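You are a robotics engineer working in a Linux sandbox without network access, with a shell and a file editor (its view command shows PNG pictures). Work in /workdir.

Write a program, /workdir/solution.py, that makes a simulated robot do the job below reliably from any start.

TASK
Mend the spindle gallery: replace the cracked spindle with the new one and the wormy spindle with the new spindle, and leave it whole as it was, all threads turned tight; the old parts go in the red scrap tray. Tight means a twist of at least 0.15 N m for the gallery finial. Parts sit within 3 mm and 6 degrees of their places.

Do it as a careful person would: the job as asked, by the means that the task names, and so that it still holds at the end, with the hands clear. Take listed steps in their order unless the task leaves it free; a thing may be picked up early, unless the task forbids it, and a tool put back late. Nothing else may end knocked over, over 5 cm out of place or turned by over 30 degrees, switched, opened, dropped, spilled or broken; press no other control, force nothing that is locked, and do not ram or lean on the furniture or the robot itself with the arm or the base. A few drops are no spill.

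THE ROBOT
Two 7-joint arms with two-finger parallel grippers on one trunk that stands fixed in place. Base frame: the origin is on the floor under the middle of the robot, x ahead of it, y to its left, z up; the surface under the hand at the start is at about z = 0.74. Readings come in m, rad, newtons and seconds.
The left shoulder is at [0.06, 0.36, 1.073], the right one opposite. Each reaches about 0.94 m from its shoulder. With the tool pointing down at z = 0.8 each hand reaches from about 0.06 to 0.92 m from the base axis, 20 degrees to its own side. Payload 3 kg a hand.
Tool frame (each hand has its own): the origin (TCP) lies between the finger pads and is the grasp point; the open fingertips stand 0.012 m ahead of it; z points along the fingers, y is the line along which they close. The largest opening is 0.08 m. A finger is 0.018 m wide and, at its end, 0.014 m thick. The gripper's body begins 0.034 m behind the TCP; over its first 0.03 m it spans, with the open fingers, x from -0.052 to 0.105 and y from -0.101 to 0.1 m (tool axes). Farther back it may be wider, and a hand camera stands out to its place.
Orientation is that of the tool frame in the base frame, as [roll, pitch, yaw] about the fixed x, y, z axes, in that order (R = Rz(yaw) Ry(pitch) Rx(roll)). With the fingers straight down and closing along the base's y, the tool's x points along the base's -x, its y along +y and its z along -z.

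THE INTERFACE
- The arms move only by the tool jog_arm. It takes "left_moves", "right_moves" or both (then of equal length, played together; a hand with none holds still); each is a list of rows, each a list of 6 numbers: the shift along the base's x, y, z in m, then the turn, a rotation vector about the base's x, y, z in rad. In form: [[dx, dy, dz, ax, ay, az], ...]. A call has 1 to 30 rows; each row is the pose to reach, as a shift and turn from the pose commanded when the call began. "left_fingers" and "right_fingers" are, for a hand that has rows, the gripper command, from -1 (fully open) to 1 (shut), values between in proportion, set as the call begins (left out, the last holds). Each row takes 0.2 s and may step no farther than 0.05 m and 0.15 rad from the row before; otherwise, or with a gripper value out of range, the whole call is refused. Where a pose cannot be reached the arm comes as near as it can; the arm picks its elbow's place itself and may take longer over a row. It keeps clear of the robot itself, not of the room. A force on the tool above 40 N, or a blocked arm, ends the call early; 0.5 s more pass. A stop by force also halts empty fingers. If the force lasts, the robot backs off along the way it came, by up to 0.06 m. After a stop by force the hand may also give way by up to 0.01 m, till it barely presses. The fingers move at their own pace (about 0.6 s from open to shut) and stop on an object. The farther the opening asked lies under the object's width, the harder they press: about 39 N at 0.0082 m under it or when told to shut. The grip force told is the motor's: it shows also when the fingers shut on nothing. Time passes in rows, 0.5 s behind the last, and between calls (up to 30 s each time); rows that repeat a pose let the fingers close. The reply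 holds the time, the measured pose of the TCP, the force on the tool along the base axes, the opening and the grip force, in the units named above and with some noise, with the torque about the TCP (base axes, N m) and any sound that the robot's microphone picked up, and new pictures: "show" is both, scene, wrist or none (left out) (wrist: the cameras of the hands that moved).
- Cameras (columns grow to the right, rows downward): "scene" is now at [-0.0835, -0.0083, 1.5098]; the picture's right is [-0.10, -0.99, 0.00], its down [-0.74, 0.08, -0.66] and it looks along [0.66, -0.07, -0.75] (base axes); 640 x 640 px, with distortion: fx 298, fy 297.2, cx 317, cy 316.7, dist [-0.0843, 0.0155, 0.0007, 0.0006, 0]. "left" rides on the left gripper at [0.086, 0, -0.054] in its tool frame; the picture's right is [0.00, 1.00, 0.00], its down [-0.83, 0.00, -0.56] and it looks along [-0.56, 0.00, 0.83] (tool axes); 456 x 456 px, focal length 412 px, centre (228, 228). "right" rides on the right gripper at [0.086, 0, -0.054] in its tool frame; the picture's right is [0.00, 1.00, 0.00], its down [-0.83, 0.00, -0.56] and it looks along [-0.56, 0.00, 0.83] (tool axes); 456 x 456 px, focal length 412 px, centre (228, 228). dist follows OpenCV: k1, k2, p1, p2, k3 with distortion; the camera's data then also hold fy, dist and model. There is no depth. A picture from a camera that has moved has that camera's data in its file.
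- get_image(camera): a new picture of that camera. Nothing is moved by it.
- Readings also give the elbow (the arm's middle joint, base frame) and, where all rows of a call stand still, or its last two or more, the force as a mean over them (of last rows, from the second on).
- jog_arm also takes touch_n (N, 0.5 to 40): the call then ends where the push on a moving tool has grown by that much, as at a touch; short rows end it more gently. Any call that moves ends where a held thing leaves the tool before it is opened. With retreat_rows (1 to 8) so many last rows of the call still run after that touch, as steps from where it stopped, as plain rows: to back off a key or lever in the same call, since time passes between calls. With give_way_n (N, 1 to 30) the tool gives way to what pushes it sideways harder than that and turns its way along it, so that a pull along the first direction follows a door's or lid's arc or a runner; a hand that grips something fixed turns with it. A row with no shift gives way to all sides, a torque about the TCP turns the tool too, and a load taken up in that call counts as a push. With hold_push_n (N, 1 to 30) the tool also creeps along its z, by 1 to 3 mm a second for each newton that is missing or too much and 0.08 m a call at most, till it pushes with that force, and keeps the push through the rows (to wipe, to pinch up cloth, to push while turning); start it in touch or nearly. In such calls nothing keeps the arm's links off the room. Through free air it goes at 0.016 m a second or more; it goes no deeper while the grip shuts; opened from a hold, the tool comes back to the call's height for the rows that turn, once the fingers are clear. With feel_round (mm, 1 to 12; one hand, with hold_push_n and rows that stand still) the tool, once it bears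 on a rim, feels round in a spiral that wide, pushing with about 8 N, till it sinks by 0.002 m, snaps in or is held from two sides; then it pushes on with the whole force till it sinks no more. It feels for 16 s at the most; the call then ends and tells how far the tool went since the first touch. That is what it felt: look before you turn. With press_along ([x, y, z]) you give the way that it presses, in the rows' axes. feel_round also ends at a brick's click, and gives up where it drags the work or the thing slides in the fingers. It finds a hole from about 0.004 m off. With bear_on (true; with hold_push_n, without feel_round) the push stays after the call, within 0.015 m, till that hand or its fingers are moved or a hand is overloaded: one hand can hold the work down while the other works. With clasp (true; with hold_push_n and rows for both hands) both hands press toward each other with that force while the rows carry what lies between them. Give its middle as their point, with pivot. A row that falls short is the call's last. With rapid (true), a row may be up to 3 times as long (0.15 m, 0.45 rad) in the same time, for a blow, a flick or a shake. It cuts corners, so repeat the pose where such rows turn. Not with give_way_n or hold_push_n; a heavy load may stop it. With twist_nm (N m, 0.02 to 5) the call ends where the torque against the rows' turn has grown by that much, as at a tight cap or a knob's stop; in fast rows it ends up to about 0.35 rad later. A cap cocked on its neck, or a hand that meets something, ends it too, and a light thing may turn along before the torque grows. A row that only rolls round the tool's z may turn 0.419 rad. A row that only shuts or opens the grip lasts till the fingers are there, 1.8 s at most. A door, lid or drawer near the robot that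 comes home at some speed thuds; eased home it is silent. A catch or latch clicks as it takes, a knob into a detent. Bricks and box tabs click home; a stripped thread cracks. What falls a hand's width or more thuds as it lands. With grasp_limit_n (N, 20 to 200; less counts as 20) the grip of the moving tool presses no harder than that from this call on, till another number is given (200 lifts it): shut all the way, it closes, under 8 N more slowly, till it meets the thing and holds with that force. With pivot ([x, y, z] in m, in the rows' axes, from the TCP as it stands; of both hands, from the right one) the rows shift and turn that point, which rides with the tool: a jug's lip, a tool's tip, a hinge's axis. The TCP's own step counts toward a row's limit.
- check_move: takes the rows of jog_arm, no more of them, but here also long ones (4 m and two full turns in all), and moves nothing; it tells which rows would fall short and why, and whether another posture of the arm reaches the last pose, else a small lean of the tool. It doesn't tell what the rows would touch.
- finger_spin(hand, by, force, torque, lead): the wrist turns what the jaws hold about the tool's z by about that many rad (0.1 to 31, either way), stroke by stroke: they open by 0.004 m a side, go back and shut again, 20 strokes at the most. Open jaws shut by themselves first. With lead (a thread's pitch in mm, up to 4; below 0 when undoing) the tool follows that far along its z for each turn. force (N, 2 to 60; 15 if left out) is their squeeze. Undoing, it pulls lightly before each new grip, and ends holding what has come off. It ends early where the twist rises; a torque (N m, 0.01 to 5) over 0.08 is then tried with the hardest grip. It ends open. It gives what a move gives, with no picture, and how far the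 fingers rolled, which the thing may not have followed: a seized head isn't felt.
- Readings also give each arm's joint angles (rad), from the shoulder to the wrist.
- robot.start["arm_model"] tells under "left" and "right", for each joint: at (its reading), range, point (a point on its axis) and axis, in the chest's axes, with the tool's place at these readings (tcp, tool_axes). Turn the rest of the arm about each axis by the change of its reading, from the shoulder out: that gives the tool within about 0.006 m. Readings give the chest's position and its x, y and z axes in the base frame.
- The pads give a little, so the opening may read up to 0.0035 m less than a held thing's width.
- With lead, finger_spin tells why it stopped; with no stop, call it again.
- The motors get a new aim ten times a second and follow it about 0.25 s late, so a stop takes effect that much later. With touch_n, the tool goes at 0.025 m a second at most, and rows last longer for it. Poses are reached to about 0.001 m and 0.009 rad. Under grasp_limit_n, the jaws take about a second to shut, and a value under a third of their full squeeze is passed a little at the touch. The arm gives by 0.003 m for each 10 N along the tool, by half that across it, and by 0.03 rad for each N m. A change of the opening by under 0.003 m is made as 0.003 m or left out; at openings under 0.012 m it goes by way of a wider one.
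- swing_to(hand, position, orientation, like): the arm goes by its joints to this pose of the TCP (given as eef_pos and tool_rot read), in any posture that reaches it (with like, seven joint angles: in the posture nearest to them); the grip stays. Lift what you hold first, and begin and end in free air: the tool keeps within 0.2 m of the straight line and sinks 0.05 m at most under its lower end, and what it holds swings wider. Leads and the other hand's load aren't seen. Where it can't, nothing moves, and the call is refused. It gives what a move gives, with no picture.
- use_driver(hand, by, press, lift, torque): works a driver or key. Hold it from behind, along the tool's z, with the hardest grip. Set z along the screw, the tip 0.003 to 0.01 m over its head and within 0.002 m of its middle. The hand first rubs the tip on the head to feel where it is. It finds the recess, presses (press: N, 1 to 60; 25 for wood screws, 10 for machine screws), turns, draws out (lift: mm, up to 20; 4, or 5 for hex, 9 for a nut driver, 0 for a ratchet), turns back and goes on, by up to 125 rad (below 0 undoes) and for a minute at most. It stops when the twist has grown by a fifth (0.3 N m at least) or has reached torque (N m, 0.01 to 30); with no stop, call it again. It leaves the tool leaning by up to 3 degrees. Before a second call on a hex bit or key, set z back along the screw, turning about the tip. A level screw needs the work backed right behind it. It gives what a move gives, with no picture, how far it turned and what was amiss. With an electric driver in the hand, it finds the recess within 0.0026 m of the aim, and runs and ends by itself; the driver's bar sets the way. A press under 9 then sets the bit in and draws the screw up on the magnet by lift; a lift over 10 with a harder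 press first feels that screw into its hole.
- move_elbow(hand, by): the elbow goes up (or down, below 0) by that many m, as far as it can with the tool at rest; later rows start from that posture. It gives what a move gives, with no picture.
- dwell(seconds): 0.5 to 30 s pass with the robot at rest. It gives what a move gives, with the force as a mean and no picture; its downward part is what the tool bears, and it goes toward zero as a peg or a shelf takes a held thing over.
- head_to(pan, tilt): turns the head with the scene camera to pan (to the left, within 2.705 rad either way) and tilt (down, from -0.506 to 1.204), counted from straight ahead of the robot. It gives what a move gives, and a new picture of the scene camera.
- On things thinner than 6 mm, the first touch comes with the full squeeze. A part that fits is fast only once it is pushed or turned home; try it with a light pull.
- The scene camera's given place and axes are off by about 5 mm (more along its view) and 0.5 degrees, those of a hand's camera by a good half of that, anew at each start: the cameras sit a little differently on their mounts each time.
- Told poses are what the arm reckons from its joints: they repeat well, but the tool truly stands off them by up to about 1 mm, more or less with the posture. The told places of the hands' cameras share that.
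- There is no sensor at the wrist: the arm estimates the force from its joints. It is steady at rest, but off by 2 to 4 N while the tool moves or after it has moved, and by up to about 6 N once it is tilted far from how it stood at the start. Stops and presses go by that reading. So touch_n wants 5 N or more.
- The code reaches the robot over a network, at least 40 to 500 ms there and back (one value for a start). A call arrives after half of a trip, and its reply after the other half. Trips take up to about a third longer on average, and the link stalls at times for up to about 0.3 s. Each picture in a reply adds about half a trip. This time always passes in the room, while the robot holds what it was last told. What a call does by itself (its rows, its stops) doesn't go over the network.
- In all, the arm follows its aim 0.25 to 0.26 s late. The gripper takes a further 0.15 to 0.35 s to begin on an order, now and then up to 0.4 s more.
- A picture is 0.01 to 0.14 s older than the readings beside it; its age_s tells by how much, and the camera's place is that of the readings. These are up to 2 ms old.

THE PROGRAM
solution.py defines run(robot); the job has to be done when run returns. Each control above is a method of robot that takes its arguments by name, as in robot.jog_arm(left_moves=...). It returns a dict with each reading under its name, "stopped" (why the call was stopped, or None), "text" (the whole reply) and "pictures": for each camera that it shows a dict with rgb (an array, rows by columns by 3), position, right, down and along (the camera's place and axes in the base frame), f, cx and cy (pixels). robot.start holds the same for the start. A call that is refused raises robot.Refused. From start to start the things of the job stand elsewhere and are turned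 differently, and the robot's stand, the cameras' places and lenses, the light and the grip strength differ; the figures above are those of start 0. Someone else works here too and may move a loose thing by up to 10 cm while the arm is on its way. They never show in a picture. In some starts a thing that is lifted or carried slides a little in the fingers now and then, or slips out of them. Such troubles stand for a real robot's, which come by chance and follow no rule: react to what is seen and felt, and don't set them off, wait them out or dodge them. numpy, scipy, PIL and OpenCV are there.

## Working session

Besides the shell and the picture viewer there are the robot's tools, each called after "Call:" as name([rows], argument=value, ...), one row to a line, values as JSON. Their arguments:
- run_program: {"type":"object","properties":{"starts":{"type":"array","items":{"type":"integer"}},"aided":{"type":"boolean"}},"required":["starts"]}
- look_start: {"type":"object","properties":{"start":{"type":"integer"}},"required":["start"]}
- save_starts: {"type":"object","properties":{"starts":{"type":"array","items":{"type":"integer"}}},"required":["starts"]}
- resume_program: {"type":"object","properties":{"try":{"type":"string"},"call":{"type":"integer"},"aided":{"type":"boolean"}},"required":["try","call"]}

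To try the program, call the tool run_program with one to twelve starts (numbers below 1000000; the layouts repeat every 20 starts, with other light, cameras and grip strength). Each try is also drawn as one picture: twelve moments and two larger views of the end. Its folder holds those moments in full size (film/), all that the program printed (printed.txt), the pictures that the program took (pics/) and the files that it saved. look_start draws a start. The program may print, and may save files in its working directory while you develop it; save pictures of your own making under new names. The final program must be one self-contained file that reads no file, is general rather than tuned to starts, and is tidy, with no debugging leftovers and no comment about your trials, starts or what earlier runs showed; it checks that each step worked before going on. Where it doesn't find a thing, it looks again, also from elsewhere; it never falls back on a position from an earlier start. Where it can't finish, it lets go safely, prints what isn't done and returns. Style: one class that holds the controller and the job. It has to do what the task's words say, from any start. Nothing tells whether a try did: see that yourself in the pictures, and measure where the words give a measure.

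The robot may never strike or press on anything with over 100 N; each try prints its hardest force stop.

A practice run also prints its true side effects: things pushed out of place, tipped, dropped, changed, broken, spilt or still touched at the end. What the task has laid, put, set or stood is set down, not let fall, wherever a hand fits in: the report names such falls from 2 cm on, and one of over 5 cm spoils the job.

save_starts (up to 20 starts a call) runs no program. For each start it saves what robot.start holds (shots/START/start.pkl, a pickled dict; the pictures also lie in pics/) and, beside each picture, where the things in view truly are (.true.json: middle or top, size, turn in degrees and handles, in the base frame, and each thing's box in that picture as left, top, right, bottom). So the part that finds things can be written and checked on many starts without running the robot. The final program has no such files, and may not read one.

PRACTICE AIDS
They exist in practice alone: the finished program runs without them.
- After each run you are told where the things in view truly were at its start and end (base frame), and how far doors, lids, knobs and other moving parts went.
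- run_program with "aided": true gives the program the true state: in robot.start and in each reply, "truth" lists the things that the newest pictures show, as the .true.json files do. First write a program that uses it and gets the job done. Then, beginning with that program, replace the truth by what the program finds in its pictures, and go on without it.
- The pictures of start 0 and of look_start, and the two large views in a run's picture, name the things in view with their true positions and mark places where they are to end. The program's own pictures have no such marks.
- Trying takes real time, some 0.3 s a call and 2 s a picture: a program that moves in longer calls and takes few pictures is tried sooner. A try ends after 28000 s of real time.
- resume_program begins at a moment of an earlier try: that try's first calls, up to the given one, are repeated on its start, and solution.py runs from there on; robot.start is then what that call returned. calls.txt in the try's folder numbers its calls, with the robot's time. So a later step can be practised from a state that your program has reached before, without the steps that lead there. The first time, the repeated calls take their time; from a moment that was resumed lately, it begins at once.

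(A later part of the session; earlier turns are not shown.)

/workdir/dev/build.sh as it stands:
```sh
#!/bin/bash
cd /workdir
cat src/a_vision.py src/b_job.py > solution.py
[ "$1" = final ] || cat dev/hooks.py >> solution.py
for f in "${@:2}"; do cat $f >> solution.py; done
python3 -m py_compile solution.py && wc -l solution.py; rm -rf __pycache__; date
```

```bash
cd /workdir && awk '{printf "%s:%s:%s ", $1,$2,substr($4,1,7)} NR%12==0{print ""}' runs/047_start204/calls.txt | sed -n 8,30p; echo; ls runs/047_start204/pics/*.png | xargs -n1 basename | tr '\n' ' '; echo; cat dev/mont.py; echo;  awk '{printf "%s:%s:%s ", $1,$2,substr($4,1,7)} NR%12==0{print ""}' runs/047_start205/calls.txt | sed -n 8,50p; ls runs/047_start205/pics/*.png | xargs -n1 basename | tr '\n' ' '
```

```text
85:142.7:get_ima 86:143.6:jog_arm 87:146.8:jog_arm 88:147.6:jog_arm 89:147.7:get_ima 90:153.7:jog_arm 91:154.4:jog_arm 92:157.7:jog_arm 93:158.4:jog_arm 94:158.5:get_ima 95:160.8:jog_arm 96:161.6:jog_arm 
97:162.4:jog_arm 98:163.2:jog_arm 99:227.3:finger_ 100:227.4:get_ima 101:228.4:jog_arm 102:302.1:finger_ 103:302.2:get_ima 104:303.2:jog_arm 105:303.9:jog_arm 106:304.7:jog_arm 107:305.5:jog_arm 108:350.1:finger_ 
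109:350.9:jog_arm 110:352.2:jog_arm 111:352.3:get_ima 112:353.7:jog_arm 113:354.1:check_m 114:359.3:jog_arm 115:360.5:jog_arm 116:361.8:jog_arm 117:365.4:jog_arm 118:366.6:jog_arm 119:367.9:jog_arm 120:369.1:jog_arm 
121:372.3:jog_arm 122:374.3:swing_t 123:375.3:jog_arm 124:378.9:jog_arm 125:379.6:jog_arm 126:379.7:get_ima 127:382.2:jog_arm 128:383.1:jog_arm 129:383.9:jog_arm 130:384.7:jog_arm 131:385.9:jog_arm 132:387.9:jog_arm 
133:388.9:jog_arm 134:390.6:jog_arm 135:392.2:dwell 136:394.0:jog_arm 137:398.0:jog_arm 138:400.3:jog_arm 139:403.3:jog_arm 140:403.4:get_ima 141:406.8:jog_arm 142:406.9:get_ima 143:408.5:jog_arm 144:408.6:get_ima 
145:411.5:jog_arm 146:411.6:get_ima 147:417.3:jog_arm 148:419.6:swing_t 149:423.0:jog_arm 150:423.5:check_m 151:424.9:jog_arm 152:428.5:jog_arm 153:429.8:jog_arm 154:431.6:jog_arm 155:432.6:jog_arm 156:436.9:jog_arm 
157:439.2:swing_t 158:440.4:jog_arm 159:443.4:jog_arm 160:443.4:get_ima 161:445.4:jog_arm 162:445.5:get_ima 163:448.4:jog_arm 164:448.4:get_ima 165:451.1:jog_arm 166:451.2:get_ima 167:458.0:jog_arm 168:461.4:jog_arm 
169:462.0:check_m 170:464.1:jog_arm 171:467.7:jog_arm 172:468.9:jog_arm 173:469.0:get_ima 174:470.3:jog_arm 175:472.1:jog_arm 176:473.3:jog_arm 177:476.9:jog_arm 178:478.1:jog_arm 179:481.1:jog_arm 180:481.1:get_ima 
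181:482.7:jog_arm 182:482.8:get_ima 183:485.7:jog_arm 184:485.8:get_ima 185:488.5:jog_arm 186:488.6:get_ima 187:495.9:jog_arm 188:499.9:jog_arm 189:500.5:check_m 190:502.4:jog_arm 191:506.0:jog_arm 192:507.2:jog_arm 
193:507.3:get_ima 194:508.5:jog_arm 195:510.3:jog_arm 196:511.5:jog_arm 197:515.5:jog_arm 198:516.6:jog_arm 199:519.8:jog_arm 200:519.9:get_ima 201:521.6:jog_arm 202:521.7:get_ima 203:524.4:jog_arm 204:524.5:get_ima 
205:527.0:jog_arm 206:527.0:get_ima 207:533.4:jog_arm 208:536.9:jog_arm 209:537.5:check_m 210:538.7:jog_arm 211:542.3:jog_arm 212:543.6:jog_arm 213:543.7:get_ima 214:545.0:jog_arm 215:546.8:jog_arm 216:548.0:jog_arm 
217:551.6:jog_arm 218:553.0:jog_arm 219:556.2:jog_arm 220:556.3:get_ima 221:557.8:jog_arm 222:557.8:get_ima 223:560.6:jog_arm 224:560.7:get_ima 225:563.3:jog_arm 226:563.4:get_ima 227:569.5:jog_arm 228:574.4:swing_t 
229:577.8:jog_arm 230:578.4:check_m 231:579.6:jog_arm 232:583.3:jog_arm 233:584.7:jog_arm 234:584.8:get_ima 235:586.0:jog_arm 236:587.8:jog_arm 237:589.0:jog_arm 238:593.3:jog_arm 239:595.5:swing_t 240:596.9:jog_arm 
241:599.9:jog_arm 242:600.0:get_ima 243:601.5:jog_arm 244:601.6:get_ima 245:604.5:jog_arm 246:604.8:get_ima 247:607.5:jog_arm 248:607.6:get_ima 249:613.9:jog_arm 250:615.2:swing_t 251:618.6:jog_arm 252:619.2:check_m 
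253:620.4:jog_arm 254:624.0:jog_arm 255:625.5:jog_arm 256:627.2:jog_arm 257:628.5:jog_arm 258:632.8:jog_arm 259:635.0:swing_t 260:636.2:jog_arm 261:639.4:jog_arm 262:639.5:get_ima 263:641.0:jog_arm 264:641.1:get_ima 
265:643.9:jog_arm 266:644.0:get_ima 267:646.4:jog_arm 268:646.5:get_ima 269:653.1:jog_arm 270:658.0:swing_t 271:662.2:jog_arm 272:662.6:check_m 273:664.8:jog_arm 274:668.5:jog_arm 275:669.8:jog_arm 276:669.9:get_ima 
277:671.1:jog_arm 278:672.3:jog_arm 279:673.1:jog_arm 280:674.2:jog_arm 281:675.4:jog_arm 282:679.8:jog_arm 283:682.0:swing_t 
000_left.png 000_right.png 000_scene.png 006_scene.png 007_scene.png 010_left.png 012_left.png 015_left.png 018_left.png 023_left.png 037_left.png 042_left.png 046_left.png 050_right.png 053_right.png 055_right.png 058_right.png 060_right.png 063_right.png 076_right.png 082_right.png 085_right.png 087_right.png 089_right.png 097_right.png 101_right.png 106_right.png 110_right.png 116_right.png 124_right.png 128_right.png 137_right.png 153_right.png 168_right.png 170_right.png 172_right.png 175_right.png 190_right.png 192_right.png 194_right.png 196_right.png 204_right.png 211_right.png 213_right.png 216_right.png 218_right.png 225_right.png 233_right.png 235_right.png 237_right.png 239_right.png 247_right.png 254_right.png 256_right.png 258_right.png 260_right.png 269_right.png 278_right.png 280_right.png 282_right.png 284_right.png 299_right.png 301_right.png 303_right.png 305_right.png 314_right.png 
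import cv2, sys, glob, numpy as np
def mont(files, out, cols=4, scale=1.0, rot=False):
    ims=[]
    for f in files:
        im=cv2.imread(f)
        if rot and 'scene' not in f: im=cv2.rotate(im,cv2.ROTATE_180)
        im=cv2.resize(im,(int(456*scale),int(456*scale)),interpolation=cv2.INTER_CUBIC)
        cv2.putText(im,f.split('/')[-1][:-4],(3,14),0,0.5,(0,255,255),1)
        ims.append(im)
    while len(ims)%cols: ims.append(np.zeros_like(ims[0]))
    cv2.imwrite(out,np.vstack([np.hstack(ims[i:i+cols]) for i in range(0,len(ims),cols)]))
if __name__=='__main__':
    mont(sys.argv[4:], sys.argv[1], int(sys.argv[2]), float(sys.argv[3]), True)

85:150.4:jog_arm 86:151.4:jog_arm 87:151.6:get_ima 88:157.7:jog_arm 89:158.5:jog_arm 90:161.8:jog_arm 91:162.6:jog_arm 92:162.8:get_ima 93:165.3:jog_arm 94:166.1:jog_arm 95:167.0:jog_arm 96:167.9:jog_arm 
97:168.7:jog_arm 98:169.6:jog_arm 99:233.1:finger_ 100:233.3:get_ima 101:234.4:jog_arm 102:296.6:finger_ 103:296.7:get_ima 104:297.8:jog_arm 105:360.4:finger_ 106:360.5:get_ima 107:361.5:jog_arm 108:362.4:jog_arm 
109:363.2:jog_arm 110:364.1:jog_arm 111:396.4:finger_ 112:397.8:jog_arm 113:399.2:jog_arm 114:399.4:get_ima 115:400.8:jog_arm 116:401.3:check_m 117:406.3:jog_arm 118:407.5:jog_arm 119:408.9:jog_arm 120:412.4:jog_arm 
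121:413.5:jog_arm 122:414.9:jog_arm 123:416.2:jog_arm 124:420.2:jog_arm 125:422.9:swing_t 126:424.2:jog_arm 127:427.7:jog_arm 128:427.8:get_ima 129:430.5:jog_arm 130:431.3:jog_arm 131:432.2:jog_arm 132:433.2:jog_arm 
133:434.1:jog_arm 134:435.8:jog_arm 135:437.9:jog_arm 136:439.0:jog_arm 137:444.2:jog_arm 138:445.3:jog_arm 139:449.3:jog_arm 140:450.7:move_el 141:451.7:move_el 142:455.3:jog_arm 143:455.5:get_ima 144:458.0:jog_arm 
145:458.2:get_ima 146:461.5:jog_arm 147:461.7:check_m 148:463.1:jog_arm 149:466.4:jog_arm 150:467.2:jog_arm 151:467.4:get_ima 152:470.2:jog_arm 153:471.0:jog_arm 154:471.9:jog_arm 155:472.7:jog_arm 156:473.6:jog_arm 
157:474.4:jog_arm 158:475.6:jog_arm 159:477.3:jog_arm 160:478.2:jog_arm 161:479.9:jog_arm 162:480.7:jog_arm 163:480.9:get_ima 164:482.5:check_m 165:487.2:jog_arm 166:489.5:jog_arm 167:491.2:jog_arm 168:491.3:get_ima 
169:492.6:jog_arm 170:494.1:jog_arm 171:495.3:jog_arm 172:499.8:jog_arm 173:499.9:get_ima 174:504.7:jog_arm 175:507.2:jog_arm 176:507.4:get_ima 177:510.5:jog_arm 178:510.6:check_m 179:512.8:jog_arm 180:515.6:jog_arm 
181:516.5:jog_arm 182:516.7:get_ima 183:519.5:jog_arm 184:520.4:jog_arm 185:521.2:jog_arm 186:522.1:jog_arm 187:522.9:jog_arm 188:523.9:jog_arm 189:525.2:jog_arm 190:526.8:jog_arm 191:527.0:check_m 192:528.5:jog_arm 
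193:530.1:jog_arm 194:530.3:get_ima 195:534.1:jog_arm 196:535.0:jog_arm 197:535.8:jog_arm 198:536.6:jog_arm 199:537.5:jog_arm 200:537.6:get_ima 201:541.6:jog_arm 202:542.4:jog_arm 203:543.3:jog_arm 204:545.9:jog_arm 
205:547.2:jog_arm 206:548.7:jog_arm 207:549.5:jog_arm 208:551.7:jog_arm 209:551.9:get_ima 210:554.3:jog_arm 211:554.5:get_ima 212:557.6:jog_arm 213:559.2:swing_t 214:559.3:check_m 215:560.7:jog_arm 216:564.5:jog_arm 
217:565.6:jog_arm 218:565.7:get_ima 219:568.5:jog_arm 220:569.4:jog_arm 221:570.6:jog_arm 222:572.3:jog_arm 223:574.0:jog_arm 224:574.1:get_ima 225:576.1:check_m 226:579.8:jog_arm 227:582.2:jog_arm 228:583.6:jog_arm 
229:583.8:get_ima 230:585.0:jog_arm 231:586.4:jog_arm 232:587.7:jog_arm 233:590.3:jog_arm 234:590.4:get_ima 235:594.4:jog_arm 236:595.9:swing_t 237:599.1:jog_arm 238:599.3:get_ima 239:603.3:jog_arm 240:603.4:check_m 
241:605.5:jog_arm 242:608.2:jog_arm 243:609.0:jog_arm 244:609.1:get_ima 245:612.0:jog_arm 246:612.9:jog_arm 247:613.7:jog_arm 248:615.0:jog_arm 249:616.6:jog_arm 250:616.9:check_m 251:619.6:jog_arm 252:621.3:jog_arm 
253:621.5:get_ima 254:625.7:jog_arm 255:626.5:jog_arm 256:627.4:jog_arm 257:628.4:jog_arm 258:629.2:jog_arm 259:629.4:get_ima 260:633.8:jog_arm 261:634.7:jog_arm 262:635.5:jog_arm 263:636.4:jog_arm 264:637.2:jog_arm 
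265:640.1:jog_arm 266:641.3:jog_arm 267:642.8:jog_arm 268:644.2:jog_arm 269:645.3:jog_arm 270:646.6:jog_arm 271:646.8:get_ima 272:650.6:jog_arm 273:650.7:get_ima 274:657.2:jog_arm 275:659.3:jog_arm 276:664.4:jog_arm 
277:665.4:jog_arm 278:665.6:get_ima 279:667.6:jog_arm 280:667.7:get_ima 281:672.6:jog_arm 282:674.8:jog_arm 283:676.1:jog_arm 284:677.1:jog_arm 285:678.5:jog_arm 286:683.5:jog_arm 287:683.6:get_ima 288:687.0:jog_arm 
289:687.2:get_ima 290:690.6:jog_arm 291:690.7:get_ima 292:694.1:jog_arm 293:694.2:get_ima 294:703.4:jog_arm 295:705.5:jog_arm 296:705.6:get_ima 297:709.0:jog_arm 298:710.4:swing_t 299:714.4:jog_arm 300:714.6:check_m 
301:716.6:jog_arm 302:719.5:jog_arm 303:720.8:jog_arm 304:720.9:get_ima 305:723.5:jog_arm 306:724.9:jog_arm 307:725.8:jog_arm 308:726.6:jog_arm 309:727.5:jog_arm 310:728.3:jog_arm 311:729.2:jog_arm 312:730.4:jog_arm 
313:732.5:jog_arm 314:733.8:jog_arm 315:736.6:jog_arm 316:737.5:jog_arm 317:739.3:jog_arm 318:742.2:jog_arm 319:742.4:get_ima 320:745.7:jog_arm 321:746.6:jog_arm 322:747.5:jog_arm 323:749.3:jog_arm 324:752.2:jog_arm 
325:752.3:get_ima 326:755.5:jog_arm 327:756.4:jog_arm 328:758.2:jog_arm 329:761.1:jog_arm 330:761.3:get_ima 331:764.5:jog_arm 332:765.4:jog_arm 333:767.2:jog_arm 334:770.1:jog_arm 335:770.2:get_ima 336:773.5:jog_arm 
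337:774.3:jog_arm 338:776.2:jog_arm 339:779.0:jog_arm 340:779.2:get_ima 341:782.6:jog_arm 342:783.7:jog_arm 343:785.6:jog_arm 344:788.4:jog_arm 345:788.6:get_ima 346:790.3:jog_arm 347:792.0:dwell 348:793.8:jog_arm 
349:796.3:jog_arm 350:797.9:jog_arm 351:801.4:jog_arm 352:801.5:get_ima 353:804.9:jog_arm 354:805.0:get_ima 355:807.0:jog_arm 356:807.2:get_ima 357:810.1:jog_arm 358:810.3:get_ima 359:814.4:jog_arm 360:814.5:get_ima 
361:817.1:jog_arm 362:820.6:jog_arm 363:829.8:check_m 364:831.7:jog_arm 365:836.7:jog_arm 366:838.3:jog_arm 367:839.5:jog_arm 368:841.4:jog_arm 369:844.1:jog_arm 370:847.3:jog_arm 371:848.4:jog_arm 372:849.6:jog_arm 
373:854.7:jog_arm 374:856.1:jog_arm 375:857.5:swing_t 376:859.0:jog_arm 377:862.3:jog_arm 378:862.5:get_ima 379:865.8:jog_arm 380:866.0:get_ima 381:867.8:jog_arm 382:868.0:get_ima 383:870.9:jog_arm 384:871.1:get_ima 
385:875.1:jog_arm 386:880.1:swing_t 387:883.6:jog_arm 388:883.9:check_m 389:885.6:jog_arm 390:888.3:jog_arm 391:889.5:jog_arm 392:889.7:get_ima 393:892.1:jog_arm 394:894.4:jog_arm 395:895.2:jog_arm 396:896.1:jog_arm 
397:896.9:jog_arm 398:897.8:jog_arm 399:898.6:jog_arm 400:899.7:jog_arm 401:901.7:jog_arm 402:902.1:check_m 403:907.4:jog_arm 404:908.9:jog_arm 405:912.1:jog_arm 406:913.5:jog_arm 407:917.3:jog_arm 408:918.5:jog_arm 
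409:920.0:jog_arm 410:923.2:jog_arm 411:928.3:jog_arm 412:929.8:jog_arm 413:932.0:swing_t 414:933.8:jog_arm 415:937.0:jog_arm 416:937.2:get_ima 417:939.7:jog_arm 418:939.8:get_ima 419:942.2:jog_arm 420:942.4:get_ima 
421:945.4:jog_arm 422:945.5:get_ima 423:950.1:jog_arm 424:954.4:swing_t 425:957.8:jog_arm 426:958.3:check_m 427:959.6:jog_arm 428:962.0:jog_arm 429:962.4:get_ima 430:964.9:jog_arm 431:966.5:jog_arm 432:967.4:jog_arm 
433:968.2:jog_arm 434:969.1:jog_arm 435:970.0:jog_arm 436:970.8:jog_arm 437:972.1:jog_arm 438:974.1:jog_arm 439:976.6:jog_arm 440:977.4:jog_arm 441:978.3:jog_arm 442:979.1:jog_arm 443:980.0:jog_arm 444:980.8:jog_arm 
445:982.6:jog_arm 446:984.2:jog_arm 447:984.3:get_ima 448:1048.2:finger_ 449:1048.4:get_ima 450:1049.5:jog_arm 451:1050.3:jog_arm 452:1051.1:jog_arm 453:1052.0:jog_arm 454:1052.8:jog_arm 455:1116.8:finger_ 456:1116.9:get_ima 
457:1118.0:jog_arm 458:1118.8:jog_arm 459:1119.6:jog_arm 460:1120.5:jog_arm 461:1121.4:jog_arm 462:1196.5:finger_ 463:1196.7:get_ima 464:1197.7:jog_arm 465:1199.7:jog_arm 466:1200.5:jog_arm 467:1201.8:jog_arm 468:1202.9:jog_arm 
469:1207.1:jog_arm 470:1209.7:swing_t 000_left.png 000_right.png 000_scene.png 006_scene.png 007_scene.png 010_left.png 012_left.png 015_left.png 018_left.png 023_left.png 037_left.png 042_left.png 046_left.png 050_right.png 052_right.png 055_right.png 057_right.png 060_right.png 062_right.png 076_right.png 081_right.png 084_right.png 086_right.png 088_right.png 094_right.png 099_right.png 104_right.png 108_right.png 114_right.png 124_right.png 128_right.png 132_right.png 141_right.png 156_right.png 172_left.png 174_left.png 180_left.png 193_left.png 198_left.png 204_left.png 207_left.png 213_left.png 226_left.png 232_left.png 242_left.png 244_left.png 251_left.png 257_left.png 263_left.png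 268_left.png 272_left.png 278_left.png 288_left.png 294_left.png 307_left.png 309_left.png 314_right.png 316_right.png 324_right.png 326_right.png 328_right.png 330_right.png 333_right.png 342_right.png 357_right.png 363_right.png 369_right.png 374_right.png 379_right.png 384_right.png 392_right.png 394_right.png 396_right.png 398_right.png 400_right.png 419_right.png 421_right.png 423_right.png 425_right.png 434_right.png 459_right.png 461_right.png 463_right.png 465_right.png 472_right.png 490_right.png 493_right.png 501_right.png 509_right.png 
```

```bash
cd /workdir && P=runs/047_start204/pics; python dev/mont.py /tmp/m204.png 4 0.85 $P/153_right.png $P/168_right.png $P/170_right.png $P/172_right.png $P/175_right.png $P/190_right.png $P/192_right.png $P/194_right.png $P/196_right.png $P/204_right.png $P/225_right.png $P/314_right.png; P=runs/047_start205/pics; python dev/mont.py /tmp/m205.png 4 0.85 $P/357_right.png $P/363_right.png $P/384_right.png $P/392_right.png $P/394_right.png $P/398_right.png $P/419_right.png $P/434_right.png $P/461_right.png $P/472_right.png $P/490_right.png $P/509_right.png; dev/build.sh dev
```

```text
1849 solution.py
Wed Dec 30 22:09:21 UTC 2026
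```

View /tmp/m204.png

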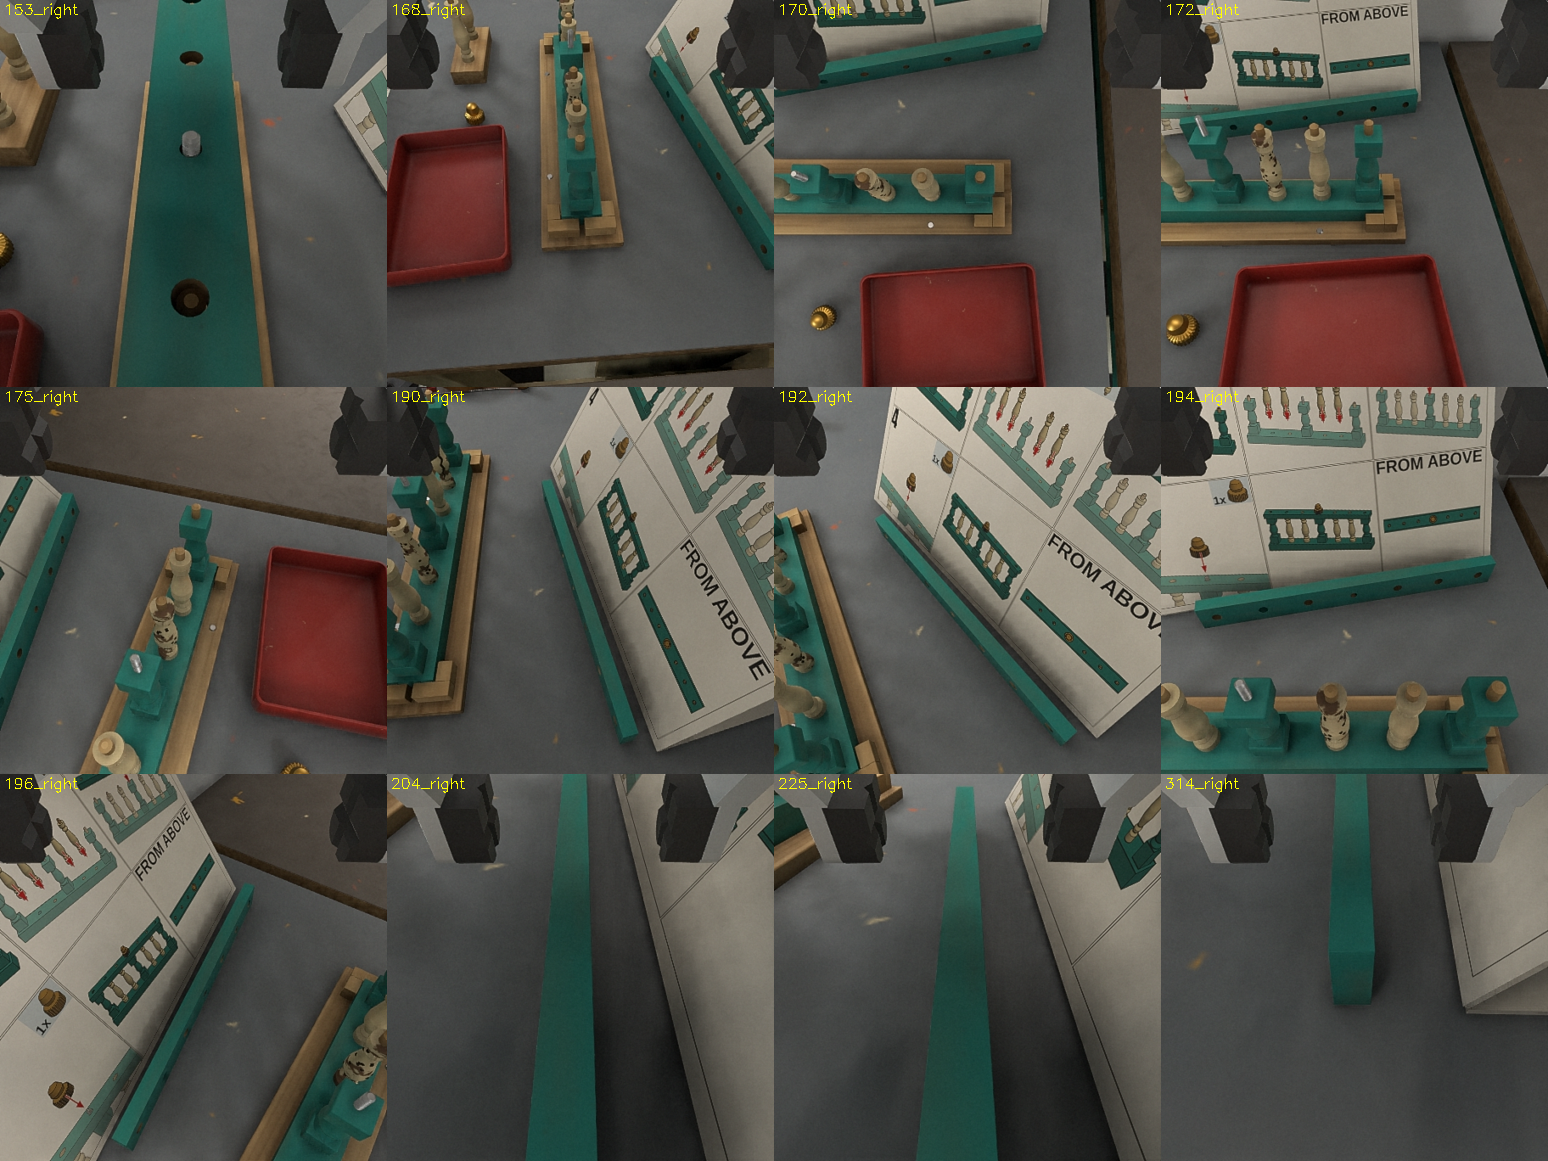

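View /tmp/m205.png

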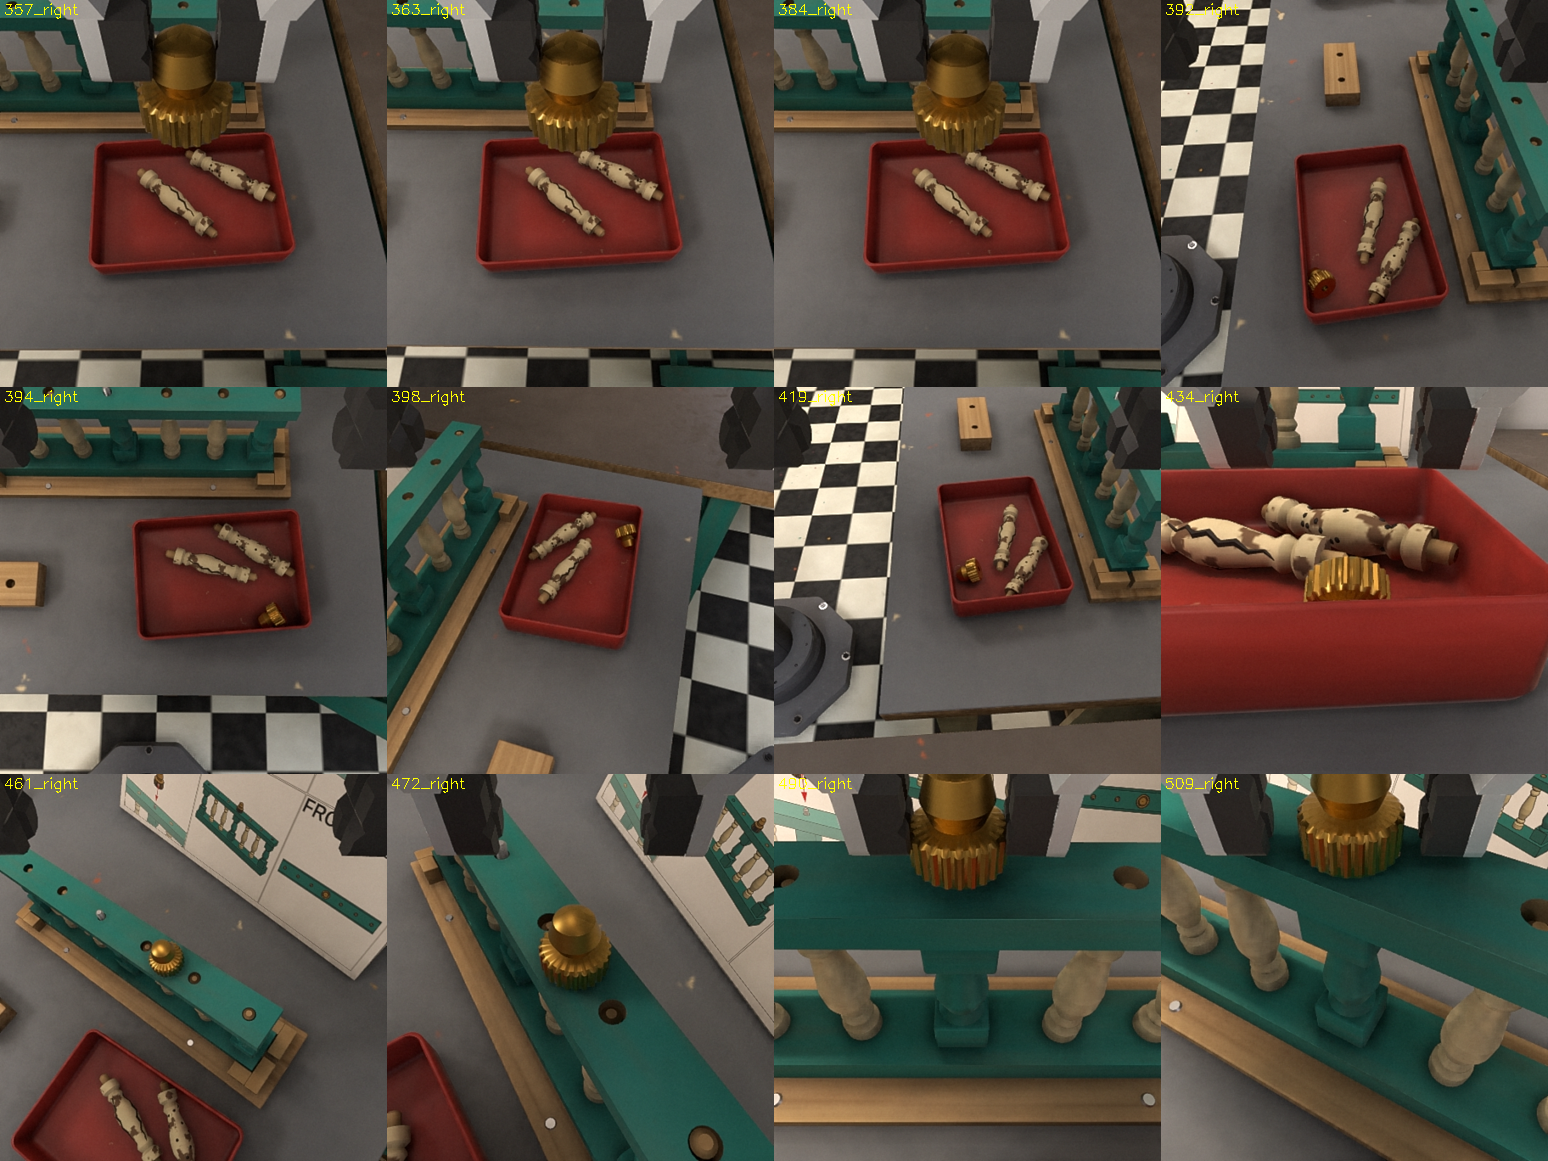

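Call:
run_program(starts=[204,205], aided=true)

```text
start 204: the program ran to its end; ended at 969 s after 360 calls; force stops 0; side effects: none; picture: runs/048_start204/film.png
truly, at the start (base frame, m): spindle middle [0.465, 0.235, 0.808], turned -90.0 degrees; spindle middle [0.62, 0.097, 0.818], turned -90.0 degrees; spindle middle [0.465, 0.175, 0.808], turned -90.0 degrees; spindle middle [0.62, -0.057, 0.818], turned -90.0 degrees; top rail middle [0.62, 0.045, 0.869], turned -90.0 degrees; gallery finial middle [0.62, 0.045, 0.891], turned -90.0 degrees; cracked spindle middle [0.62, 0.147, 0.818], turned -90.0 degrees; wormy spindle middle [0.62, -0.007, 0.818], turned -90.0 degrees; scrap tray top [0.47, -0.081, 0.744], turned -86.0 degrees; red scrap tray middle [0.47, -0.081, 0.757], turned -86.0 degrees; gallery base middle [0.62, 0.045, 0.817], turned -90.0 degrees; red tape gun middle [0.564, 0.484, 0.769], turned 10.0 degrees; spindle gallery leaflet middle [0.886, 0.025, 0.873], turned -79.0 degrees
truly, at the end (base frame, m): spindle middle [0.62, -0.008, 0.818], turned -90.0 degrees; spindle middle [0.62, 0.096, 0.818], turned -90.0 degrees; spindle middle [0.62, 0.146, 0.818], turned -90.0 degrees; spindle middle [0.62, -0.058, 0.818], turned -90.0 degrees; top rail middle [0.62, 0.044, 0.869], turned -90.0 degrees; gallery finial middle [0.62, 0.044, 0.891], turned -39.0 degrees; cracked spindle middle [0.46, -0.087, 0.754], turned -161.0 degrees; wormy spindle middle [0.494, -0.063, 0.754], turned -176.0 degrees; scrap tray top [0.47, -0.081, 0.744], turned -86.0 degrees; red tape gun middle [0.564, 0.484, 0.769], turned 10.0 degrees
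The gallery is mended.

start 205: the program ran to its end; ended at 914 s after 355 calls; force stops 0; side effects: none; picture: runs/048_start205/film.png
truly, at the start (base frame, m): spindle middle [0.615, 0.135, 0.808], turned -90.0 degrees; spindle middle [0.77, -0.003, 0.818], turned -90.0 degrees; spindle middle [0.615, 0.075, 0.808], turned -90.0 degrees; spindle middle [0.77, -0.157, 0.818], turned -90.0 degrees; top rail middle [0.77, -0.055, 0.869], turned -90.0 degrees; gallery finial middle [0.77, -0.055, 0.891], turned -90.0 degrees; cracked spindle middle [0.77, 0.047, 0.818], turned -90.0 degrees; wormy spindle middle [0.77, -0.107, 0.818], turned -90.0 degrees; scrap tray top [0.629, -0.16, 0.744], turned 94.0 degrees; red scrap tray middle [0.629, -0.16, 0.757], turned 94.0 degrees; gallery base middle [0.77, -0.055, 0.817], turned -90.0 degrees; red tape gun middle [0.714, 0.384, 0.769], turned 10.0 degrees
truly, at the end (base frame, m): spindle middle [0.769, -0.107, 0.818], turned -87.0 degrees; spindle middle [0.769, -0.002, 0.818], turned -93.0 degrees; spindle middle [0.769, 0.047, 0.818], turned -89.0 degrees; spindle middle [0.769, -0.156, 0.818], turned -93.0 degrees; top rail middle [0.77, -0.054, 0.869], turned -90.0 degrees; gallery finial middle [0.769, -0.055, 0.891], turned 150.0 degrees; cracked spindle middle [0.625, -0.147, 0.754], turned 139.0 degrees; wormy spindle middle [0.632, -0.138, 0.775], turned 139.0 degrees; scrap tray top [0.629, -0.16, 0.744], turned 94.0 degrees; brown carton right bottom flap middle [0.592, 0.605, 0.745], turned to -0.0 degrees (shut 90.0, open 0.0); brown carton back bottom flap middle [0.588, 0.635, 0.751], turned to 0.0 degrees (shut 90.0, open 0.0)
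truly, parts that move: brown carton right bottom flap turns from 90 (shut) to 0 (open) degrees: -0 at the start, -0 to -0 on the way, -0 at the end; brown carton back bottom flap turns from 90 (shut) to 0 (open) degrees: 0 at the start, 0 to 0 on the way, 0 at the end
The gallery is mended.
```

```bash
cd /workdir && ls dev; cat > solution.py <<'E'
def run(robot):
    print(robot.start['text'])
E
grep -n "< mount\|< scrap\|> tray_pose\|< tray_pose\|< measure_stud\|fit gold" runs/048_start205/log.txt | cut -c1-200 | head -50
```

```text
a_vision_v21.py
a_vision_v22.py
a_vision_v23.py
a_vision_v24.py
a_vision_v25.py
a_vision_v26.py
b_job_v17.py
b_job_v18.py
b_job_v19_half.py
b_job_v20.py
b_job_v21.py
b_job_v22.py
b_job_v23.py
b_job_v24.py
b_job_v25.py
b_job_v26.py
b_job_v27.py
b_job_v28.py
base.py
build.sh
cases.pkl
data.py
dbg.py
fk.py
geo.py
hooks.py
layouts.py
lg.sh
mont.py
pf.py
sh.sh
solution_final_v1.py
st.py
t1.py
t10.py
t11.py
t12.py
t13.py
t14.py
t15.py
t16.py
t17.py
t18.py
t19.py
t2.py
t20.py
t21.py
t22.py
t23.py
t24.py
t25.py
t26.py
t27.py
t28.py
t29.py
t3.py
t30.py
t31.py
t32.py
t33.py
t34.py
t35.py
t36.py
t37.py
t38.py
t4.py
t40.py
t41.py
t42.py
t43.py
t44.py
t45.py
t46.py
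t47.py
t48.py
t49.py
t5.py
t50.py
t51.py
t6.py
t7.py
t8.py
t9.py
vis.py
x_cycles.py
x_drops.py
x_finial.py
x_finial61.py
x_force.py
x_jam.py
x_old.py
x_rail.py
x_reach.py
x_seat.py
x_tight.py
x_trayreach.py
x_wall.py
41:  < mount [ 0.     -0.      0.0048  0.0051 -0.0018  0.0021] <[ 0.7709 -0.0545  0.7522] h0.0 t0.0>
115:  < mount [-0.0025  0.001   0.0111 -0.0011  0.0024 -0.0056] <[ 0.7689 -0.0547  0.7525] h-0.0 t0.0>
123:  < scrap []
172:       fit gold <[ 0.7688 -0.0549  0.8769] h-0.0 t0.0> s0.71 c0.64
173:       fit gold <[ 0.7688 -0.055   0.8769] h-0.0 t0.0> s0.73 c0.64
174:       fit gold <[ 0.7689 -0.0552  0.882 ] h-0.0 t0.0> s0.24 c0.36
181:       fit gold <[ 0.7688 -0.0549  0.8775] h-0.0 t0.1> s0.80 c0.66
182:       fit gold <[ 0.7688 -0.0549  0.8776] h-0.0 t0.1> s0.80 c0.66
183:       fit gold <[ 0.7688 -0.055   0.8777] h-0.0 t0.1> s0.80 c0.66
184:       fit gold <[ 0.7688 -0.055   0.8818] h-0.0 t0.0> s0.22 c0.30
191:       fit gold <[ 0.7689 -0.055   0.8765] h-0.0 t0.0> s0.27 c0.36
192:       fit gold <[ 0.7686 -0.0547  0.8798] h-0.0 t0.1> s0.69 c0.66
193:       fit gold <[ 0.7686 -0.0547  0.8799] h-0.0 t0.1> s0.69 c0.66
194:       fit gold <[ 0.7689 -0.0549  0.8819] h-0.0 t0.1> s0.33 c0.63
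204:       fit gold <[ 0.7686 -0.0549  0.8769] h-0.0 t0.0> s0.43 c0.26
205:       fit gold <[ 0.7687 -0.0549  0.8781] h-0.0 t0.0> s0.41 c0.31
206:       fit gold <[ 0.7683 -0.0544  0.8816] h-0.0 t0.2> s0.67 c0.66
207:       fit gold <[ 0.7684 -0.0544  0.8816] h-0.0 t0.2> s0.68 c0.65
274:   < scrap []
330:    > tray_pose left
331:    < tray_pose <[ 0.6053 -0.168   0.7801] h50.2 t148.5>
348:   < scrap ['<[ 0.6275 -0.1433  0.7545] h-131.5 t90.0>']
478:   < scrap ['<[ 0.6263 -0.1442  0.7545] h-131.0 t90.0>']
535:    > tray_pose left
536:    < tray_pose <[ 0.6057 -0.1682  0.7793] h48.6 t148.5>
553:   < scrap ['<[ 0.6364 -0.1422  0.7545] h-132.5 t90.0>', '<[ 0.6472 -0.1157  0.7545] h-139.9 t90.0>']
818:      fit gold <[ 0.7689 -0.0545  0.7526] h-0.4 t0.0> s0.69 c0.00
828:  < scrap ['<[ 0.6308 -0.1445  0.7545] h-132.0 t90.0>']
843:        fit gold <[ 0.6277 -0.0158  0.741 ] h0.0 t0.5> s0.79 c0.76
865:      fit gold <[ 0.77   -0.0548  0.8826] h-0.3 t0.9> s0.52 c0.85
866:      fit gold <[ 0.7696 -0.0548  0.8826] h-0.3 t0.8> s0.67 c0.86
870:      fit gold <[ 0.7687 -0.0545  0.8766] h-0.4 t0.1> s0.25 c0.38
871:      fit gold <[ 0.769  -0.0544  0.8781] h-0.4 t0.0> s0.43 c0.42
872:      fit gold <[ 0.7685 -0.0546  0.8814] h-0.4 t0.2> s0.56 c0.62
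873:      fit gold <[ 0.7684 -0.0545  0.8815] h-0.4 t0.1> s0.63 c0.64
880:      fit gold <[ 0.7688 -0.0546  0.8778] h-0.4 t0.1> s0.49 c0.53
881:      fit gold <[ 0.7685 -0.0546  0.8785] h-0.4 t0.2> s0.54 c0.52
882:      fit gold <[ 0.7689 -0.0546  0.8806] h-0.4 t0.0> s0.32 c0.47
883:      fit gold <[ 0.7688 -0.0545  0.8826] h-0.4 t0.0> s0.29 c0.44
893:      fit gold <[ 0.7688 -0.0547  0.8769] h-0.4 t0.3> s0.61 c0.68
894:      fit gold <[ 0.7686 -0.0546  0.8787] h-0.4 t0.1> s0.41 c0.59
895:      fit gold <[ 0.7687 -0.0544  0.8806] h-0.4 t0.0> s0.41 c0.39
896:      fit gold <[ 0.7687 -0.0545  0.8828] h-0.4 t0.0> s0.36 c0.44
```

Call:
resume_program(try="047_start205", call=316)

```text
start 205: the program ran to its end; ended at 738 s after 0 calls; force stops 0; side effects: gallery finial is still touched; picture: runs/049_start205/film.png
truly, at the start (base frame, m): spindle middle [0.615, 0.135, 0.808], turned -90.0 degrees; spindle middle [0.77, -0.003, 0.818], turned -90.0 degrees; spindle middle [0.615, 0.075, 0.808], turned -90.0 degrees; spindle middle [0.77, -0.157, 0.818], turned -90.0 degrees; top rail middle [0.77, -0.055, 0.869], turned -90.0 degrees; gallery finial middle [0.77, -0.055, 0.891], turned -90.0 degrees; cracked spindle middle [0.77, 0.047, 0.818], turned -90.0 degrees; wormy spindle middle [0.77, -0.107, 0.818], turned -90.0 degrees; scrap tray top [0.629, -0.16, 0.744], turned 94.0 degrees; red scrap tray middle [0.629, -0.16, 0.757], turned 94.0 degrees; gallery base middle [0.77, -0.055, 0.817], turned -90.0 degrees; red tape gun middle [0.714, 0.384, 0.769], turned 10.0 degrees
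truly, at the end (base frame, m): spindle middle [0.769, -0.106, 0.818], turned -90.0 degrees; spindle middle [0.77, -0.002, 0.818], turned -90.0 degrees; spindle middle [0.771, 0.048, 0.818], turned -80.0 degrees; spindle middle [0.77, -0.156, 0.818], turned -90.0 degrees; top rail middle [0.769, -0.054, 0.869], turned -90.0 degrees; gallery finial middle [0.77, -0.054, 0.897], turned 164.0 degrees; cracked spindle middle [0.629, -0.147, 0.754], turned 138.0 degrees; wormy spindle middle [0.661, -0.204, 0.754], turned 147.0 degrees; scrap tray top [0.629, -0.16, 0.744], turned 94.0 degrees; gallery base middle [0.77, -0.054, 0.817], turned -90.0 degrees; red scrap tray middle [0.629, -0.16, 0.757], turned 94.0 degrees; spindle gallery leaflet middle [1.023, -0.066, 0.873], turned -99.0 degrees; brown carton right bottom flap middle [0.592, 0.605, 0.745], turned to -0.0 degrees (shut 90.0, open 0.0); brown carton back bottom flap middle [0.588, 0.635, 0.751], turned to 0.0 degrees (shut 90.0, open 0.0)
truly, parts that move: brown carton right bottom flap turns from 90 (shut) to 0 (open) degrees: -0 at the start, -0 to -0 on the way, -0 at the end; brown carton back bottom flap turns from 90 (shut) to 0 (open) degrees: 0 at the start, 0 to 0 on the way, 0 at the end
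time: 737.5
left_eef_pos: [0.4203, 0.4091, 1.1003]
left_tool_rot: [3.14, 0.004, -3.14]
left_ft_force: [-2.2, -1.0, 0.5]
left_torque: [0.14, -0.32, 0.0]
left_opening: 0.0795
left_gripper_force: 0.2
left_joint angles: [0.639, -0.771, -0.654, 2.546, -0.461, 1.279, 0.278]
left_elbow: [-0.049, 0.503, 1.3449]
right_eef_pos: [0.7698, -0.0538, 0.9124]
right_tool_rot: [3.135, 0.005, 3.136]
right_ft_force: [-3.7, -1.2, 13.0]
right_torque: [-0.12, -0.09, 0.06]
right_opening: 0.0162
right_gripper_force: 44.1
right_joint angles: [0.696, 0.972, -0.497, 1.073, 0.443, 1.185, 0.232]
right_elbow: [0.317, -0.1961, 1.1912]
right joints allow a turn about the tool's z of: [1.92, -4.189]
chest position: [-0.0003, -0.0002, 1.0731]
chest axes: [[1.0, -0.0001, 0.0003], [0.0001, 1.0, 0.0001], [-0.0003, -0.0001, 1.0]]
head pan, tilt: [-0.002, 0.799]
```

```bash
cd /workdir && ls shots | wc -l; python - <<'E'
import json,glob,numpy as np
rows=[]
for s in range(1000,1040):
    fs=glob.glob(f'shots/{s}/pics/*scene*.true.json')+glob.glob(f'shots/{s}/*scene*.true.json')
    if not fs: continue
    t=json.load(open(fs[0]))
    t=t if isinstance(t,list) else t.get('things',t)
    L=[o for o in t if 'gallery leaflet' in o['name']]; R=[o for o in t if o['name']=='top rail']
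    if s==1000: print([o['name'] for o in t])
    if L and R:
        l=L[0]; print(s, np.round(np.subtract(l['centre'],R[0]['centre']),3), l['yaw'], l.get('tilt'), l.get('size'))
E
cat dev/x_trayreach.py | head -50; cat dev/x_drops.py | head -60
```

```text
120
['spindle', 'spindle', 'spindle', 'spindle', 'top rail', 'gallery finial', 'cracked spindle', 'wormy spindle', 'scrap tray', 'red scrap tray', 'red tape gun', 'gallery base', 'spindle gallery leaflet']
1000 [ 0.167 -0.042  0.004] -93.0 0 [0.42, 0.193, 0.265]
1001 [ 0.197 -0.025  0.004] -102.0 0 [0.42, 0.193, 0.265]
1006 [0.18  0.033 0.004] -89.0 0 [0.42, 0.193, 0.265]
1014 [ 0.232 -0.018  0.004] -70.0 0 [0.42, 0.193, 0.265]
1017 [ 0.259 -0.051  0.004] -89.0 0 [0.42, 0.193, 0.265]
1020 [ 0.167 -0.042  0.004] -93.0 0 [0.42, 0.193, 0.265]
1021 [ 0.197 -0.024  0.004] -102.0 0 [0.42, 0.193, 0.265]
1023 [0.193 0.054 0.004] -97.0 0 [0.42, 0.193, 0.265]
1024 [ 0.266 -0.02   0.004] -79.0 0 [0.42, 0.193, 0.265]
1026 [0.18  0.033 0.004] -89.0 0 [0.42, 0.193, 0.265]
1032 [0.189 0.025 0.004] -91.0 0 [0.42, 0.193, 0.265]
1033 [0.277 0.071 0.004] -92.0 0 [0.42, 0.193, 0.265]
1034 [ 0.232 -0.018  0.004] -70.0 0 [0.42, 0.193, 0.265]
1035 [0.255 0.137 0.004] -83.0 0 [0.42, 0.193, 0.265]
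1039 [0.199 0.096 0.004] -82.0 0 [0.42, 0.193, 0.265]

def run(robot):
    job = GalleryMender(_Robot(robot)); STATE.job = job; h = job.fitter = 'left'; job.holder = 'right'
    job.finial.home = job.rail.home = False
    job.park('right'); job.park(h)
    job.move('right', tool_pose([0.45, -0.75, 1.0]))
    for gx, gy, tx, ty, tyaw in ([0.72, -0.055, 0.579, -0.224, -79.0], [0.67, -0.105, 0.504, -0.268, -74.0], [0.77, -0.055, 0.629, -0.161, 94.0], [0.62, -0.055, 0.451, -0.178, -84.0]):
        job.base = pose([gx, gy, 0.752]); job.stand = pose([gx - 0.155, gy + 0.16, 0.74]); job.filled = [-102, -52, 52]
        part = job.old[0]; part.grip = tool_pose(0.083 * UP, 0, 0.7); part.hang = 0.094; part.width = 0.019
        job.park(h)
        job.move(h, raised(job.porch(102) @ part.grip, 0.2))
        job.check_loads = lambda hand: False
        job.load[h] = part
        out = []
        for dx, dy in ((0, 0), (0, -0.14), (0, -0.1)):
            job.tray = pose([tx + dx, ty + dy, 0.74], turn(UP * np.radians(tyaw + 90)))
            if gaps(place(job.tray, skin(TRAY.solids)), [(BOARD, job.base)]).min() <= 0: out.append('hit'); continue
            before = STATE.calls
            try: T = job.tray_pose(h); out.append((STATE.calls - before, round(np.pi - tilt(T), 2), round(job.roll(h, T), 2)))
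            except RuntimeError: out.append(('FAIL', STATE.calls - before))
        try:
            job.move(h, raised(T, 0.2)); out.append(np.round(job.now['left_joint angles'], 1).tolist())
            job.move(h, tool_pose(T[:3, 3] + [-0.07, 0.05, 0.27])); out.append(np.round(job.now['left_joint angles'], 1).tolist())
        except RuntimeError as e: out.append(str(e))
        job.load[h] = None
        print(gx, gy, out)

def run(robot):
    job = STATE.job = GalleryMender(_Robot(robot))
    rng = np.random.default_rng(int(np.asarray(robot.start['pictures']['scene']['rgb']).sum()))
    plan = {}
    STATE.drop = lambda part: plan.get(part.name)
    samples = []
    def attempt(hand, part, reach, *steps):
        plan.clear(); plan[part.name] = [rng.uniform(0.03, reach)]
        try:
            for step in steps: step()
            log('NODROP', part.name); return
        except RuntimeError as e:
            if 'slipped' not in str(e): print('other', e); log(traceback.format_exc()); raise
        job.jog(hand, raised(job.tool(hand), 0.03), 0.01, touch_n=20)
        STATE.pics.clear()
        views = job.look_round(hand, np.r_[part.T[:2, 3], job.table + 0.02])
        pics = list(STATE.pics)
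        job.park(hand)
        truth = robot.get_image(camera='scene').get('truth'); STATE.calls += 1
        samples.append(dict(name=part.name, hand=hand, T=part.T, pics=pics, covers=[v.covers for v in views], mount=job.mount[hand], base=job.base, stand=job.stand, tray=job.tray,
                            filled=list(job.filled), stocked=list(job.stocked), rail_home=job.rail.home, finial_home=job.finial.home, truth=truth, truth_hand=STATE.truth, shoulder=job.shoulder, table=job.table))
        pickle.dump(samples, open('samples.pkl', 'wb'))
    try:
        job.survey(); cracked, wormy = job.examine()
        attempt(job.holder, job.finial, 0.28, job.unscrew_finial, job.set_finial_down)
        plan.clear(); job.lift_rail()
        for name, slot in (('cracked', cracked), ('wormy', wormy)):
            old, new = (NS(name=kind + ' spindle', what=SPINDLE, width=19 * MM, T=None, home=True) for kind in (name, 'new'))
            attempt(job.fitter, old, 0.25, lambda: job.scrap_spindle(old, slot))
            attempt(job.fitter, new, 0.2, lambda: job.fit_spindle(new, slot))
        plan.clear(); job.park(job.fitter)
        job.travel(job.holder, job.base @ at(0, 0, RAIL_Z + 35) @ job.rail.grip)
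        attempt(job.holder, job.rail, 0.4, lambda: job.travel(job.holder, job.base @ at(0, -550, RAIL_Z + 35) @ job.rail.grip, strict=False))
    except Exception as e:
        log(traceback.format_exc()); print('FAILED', repr(e)[:200])
```

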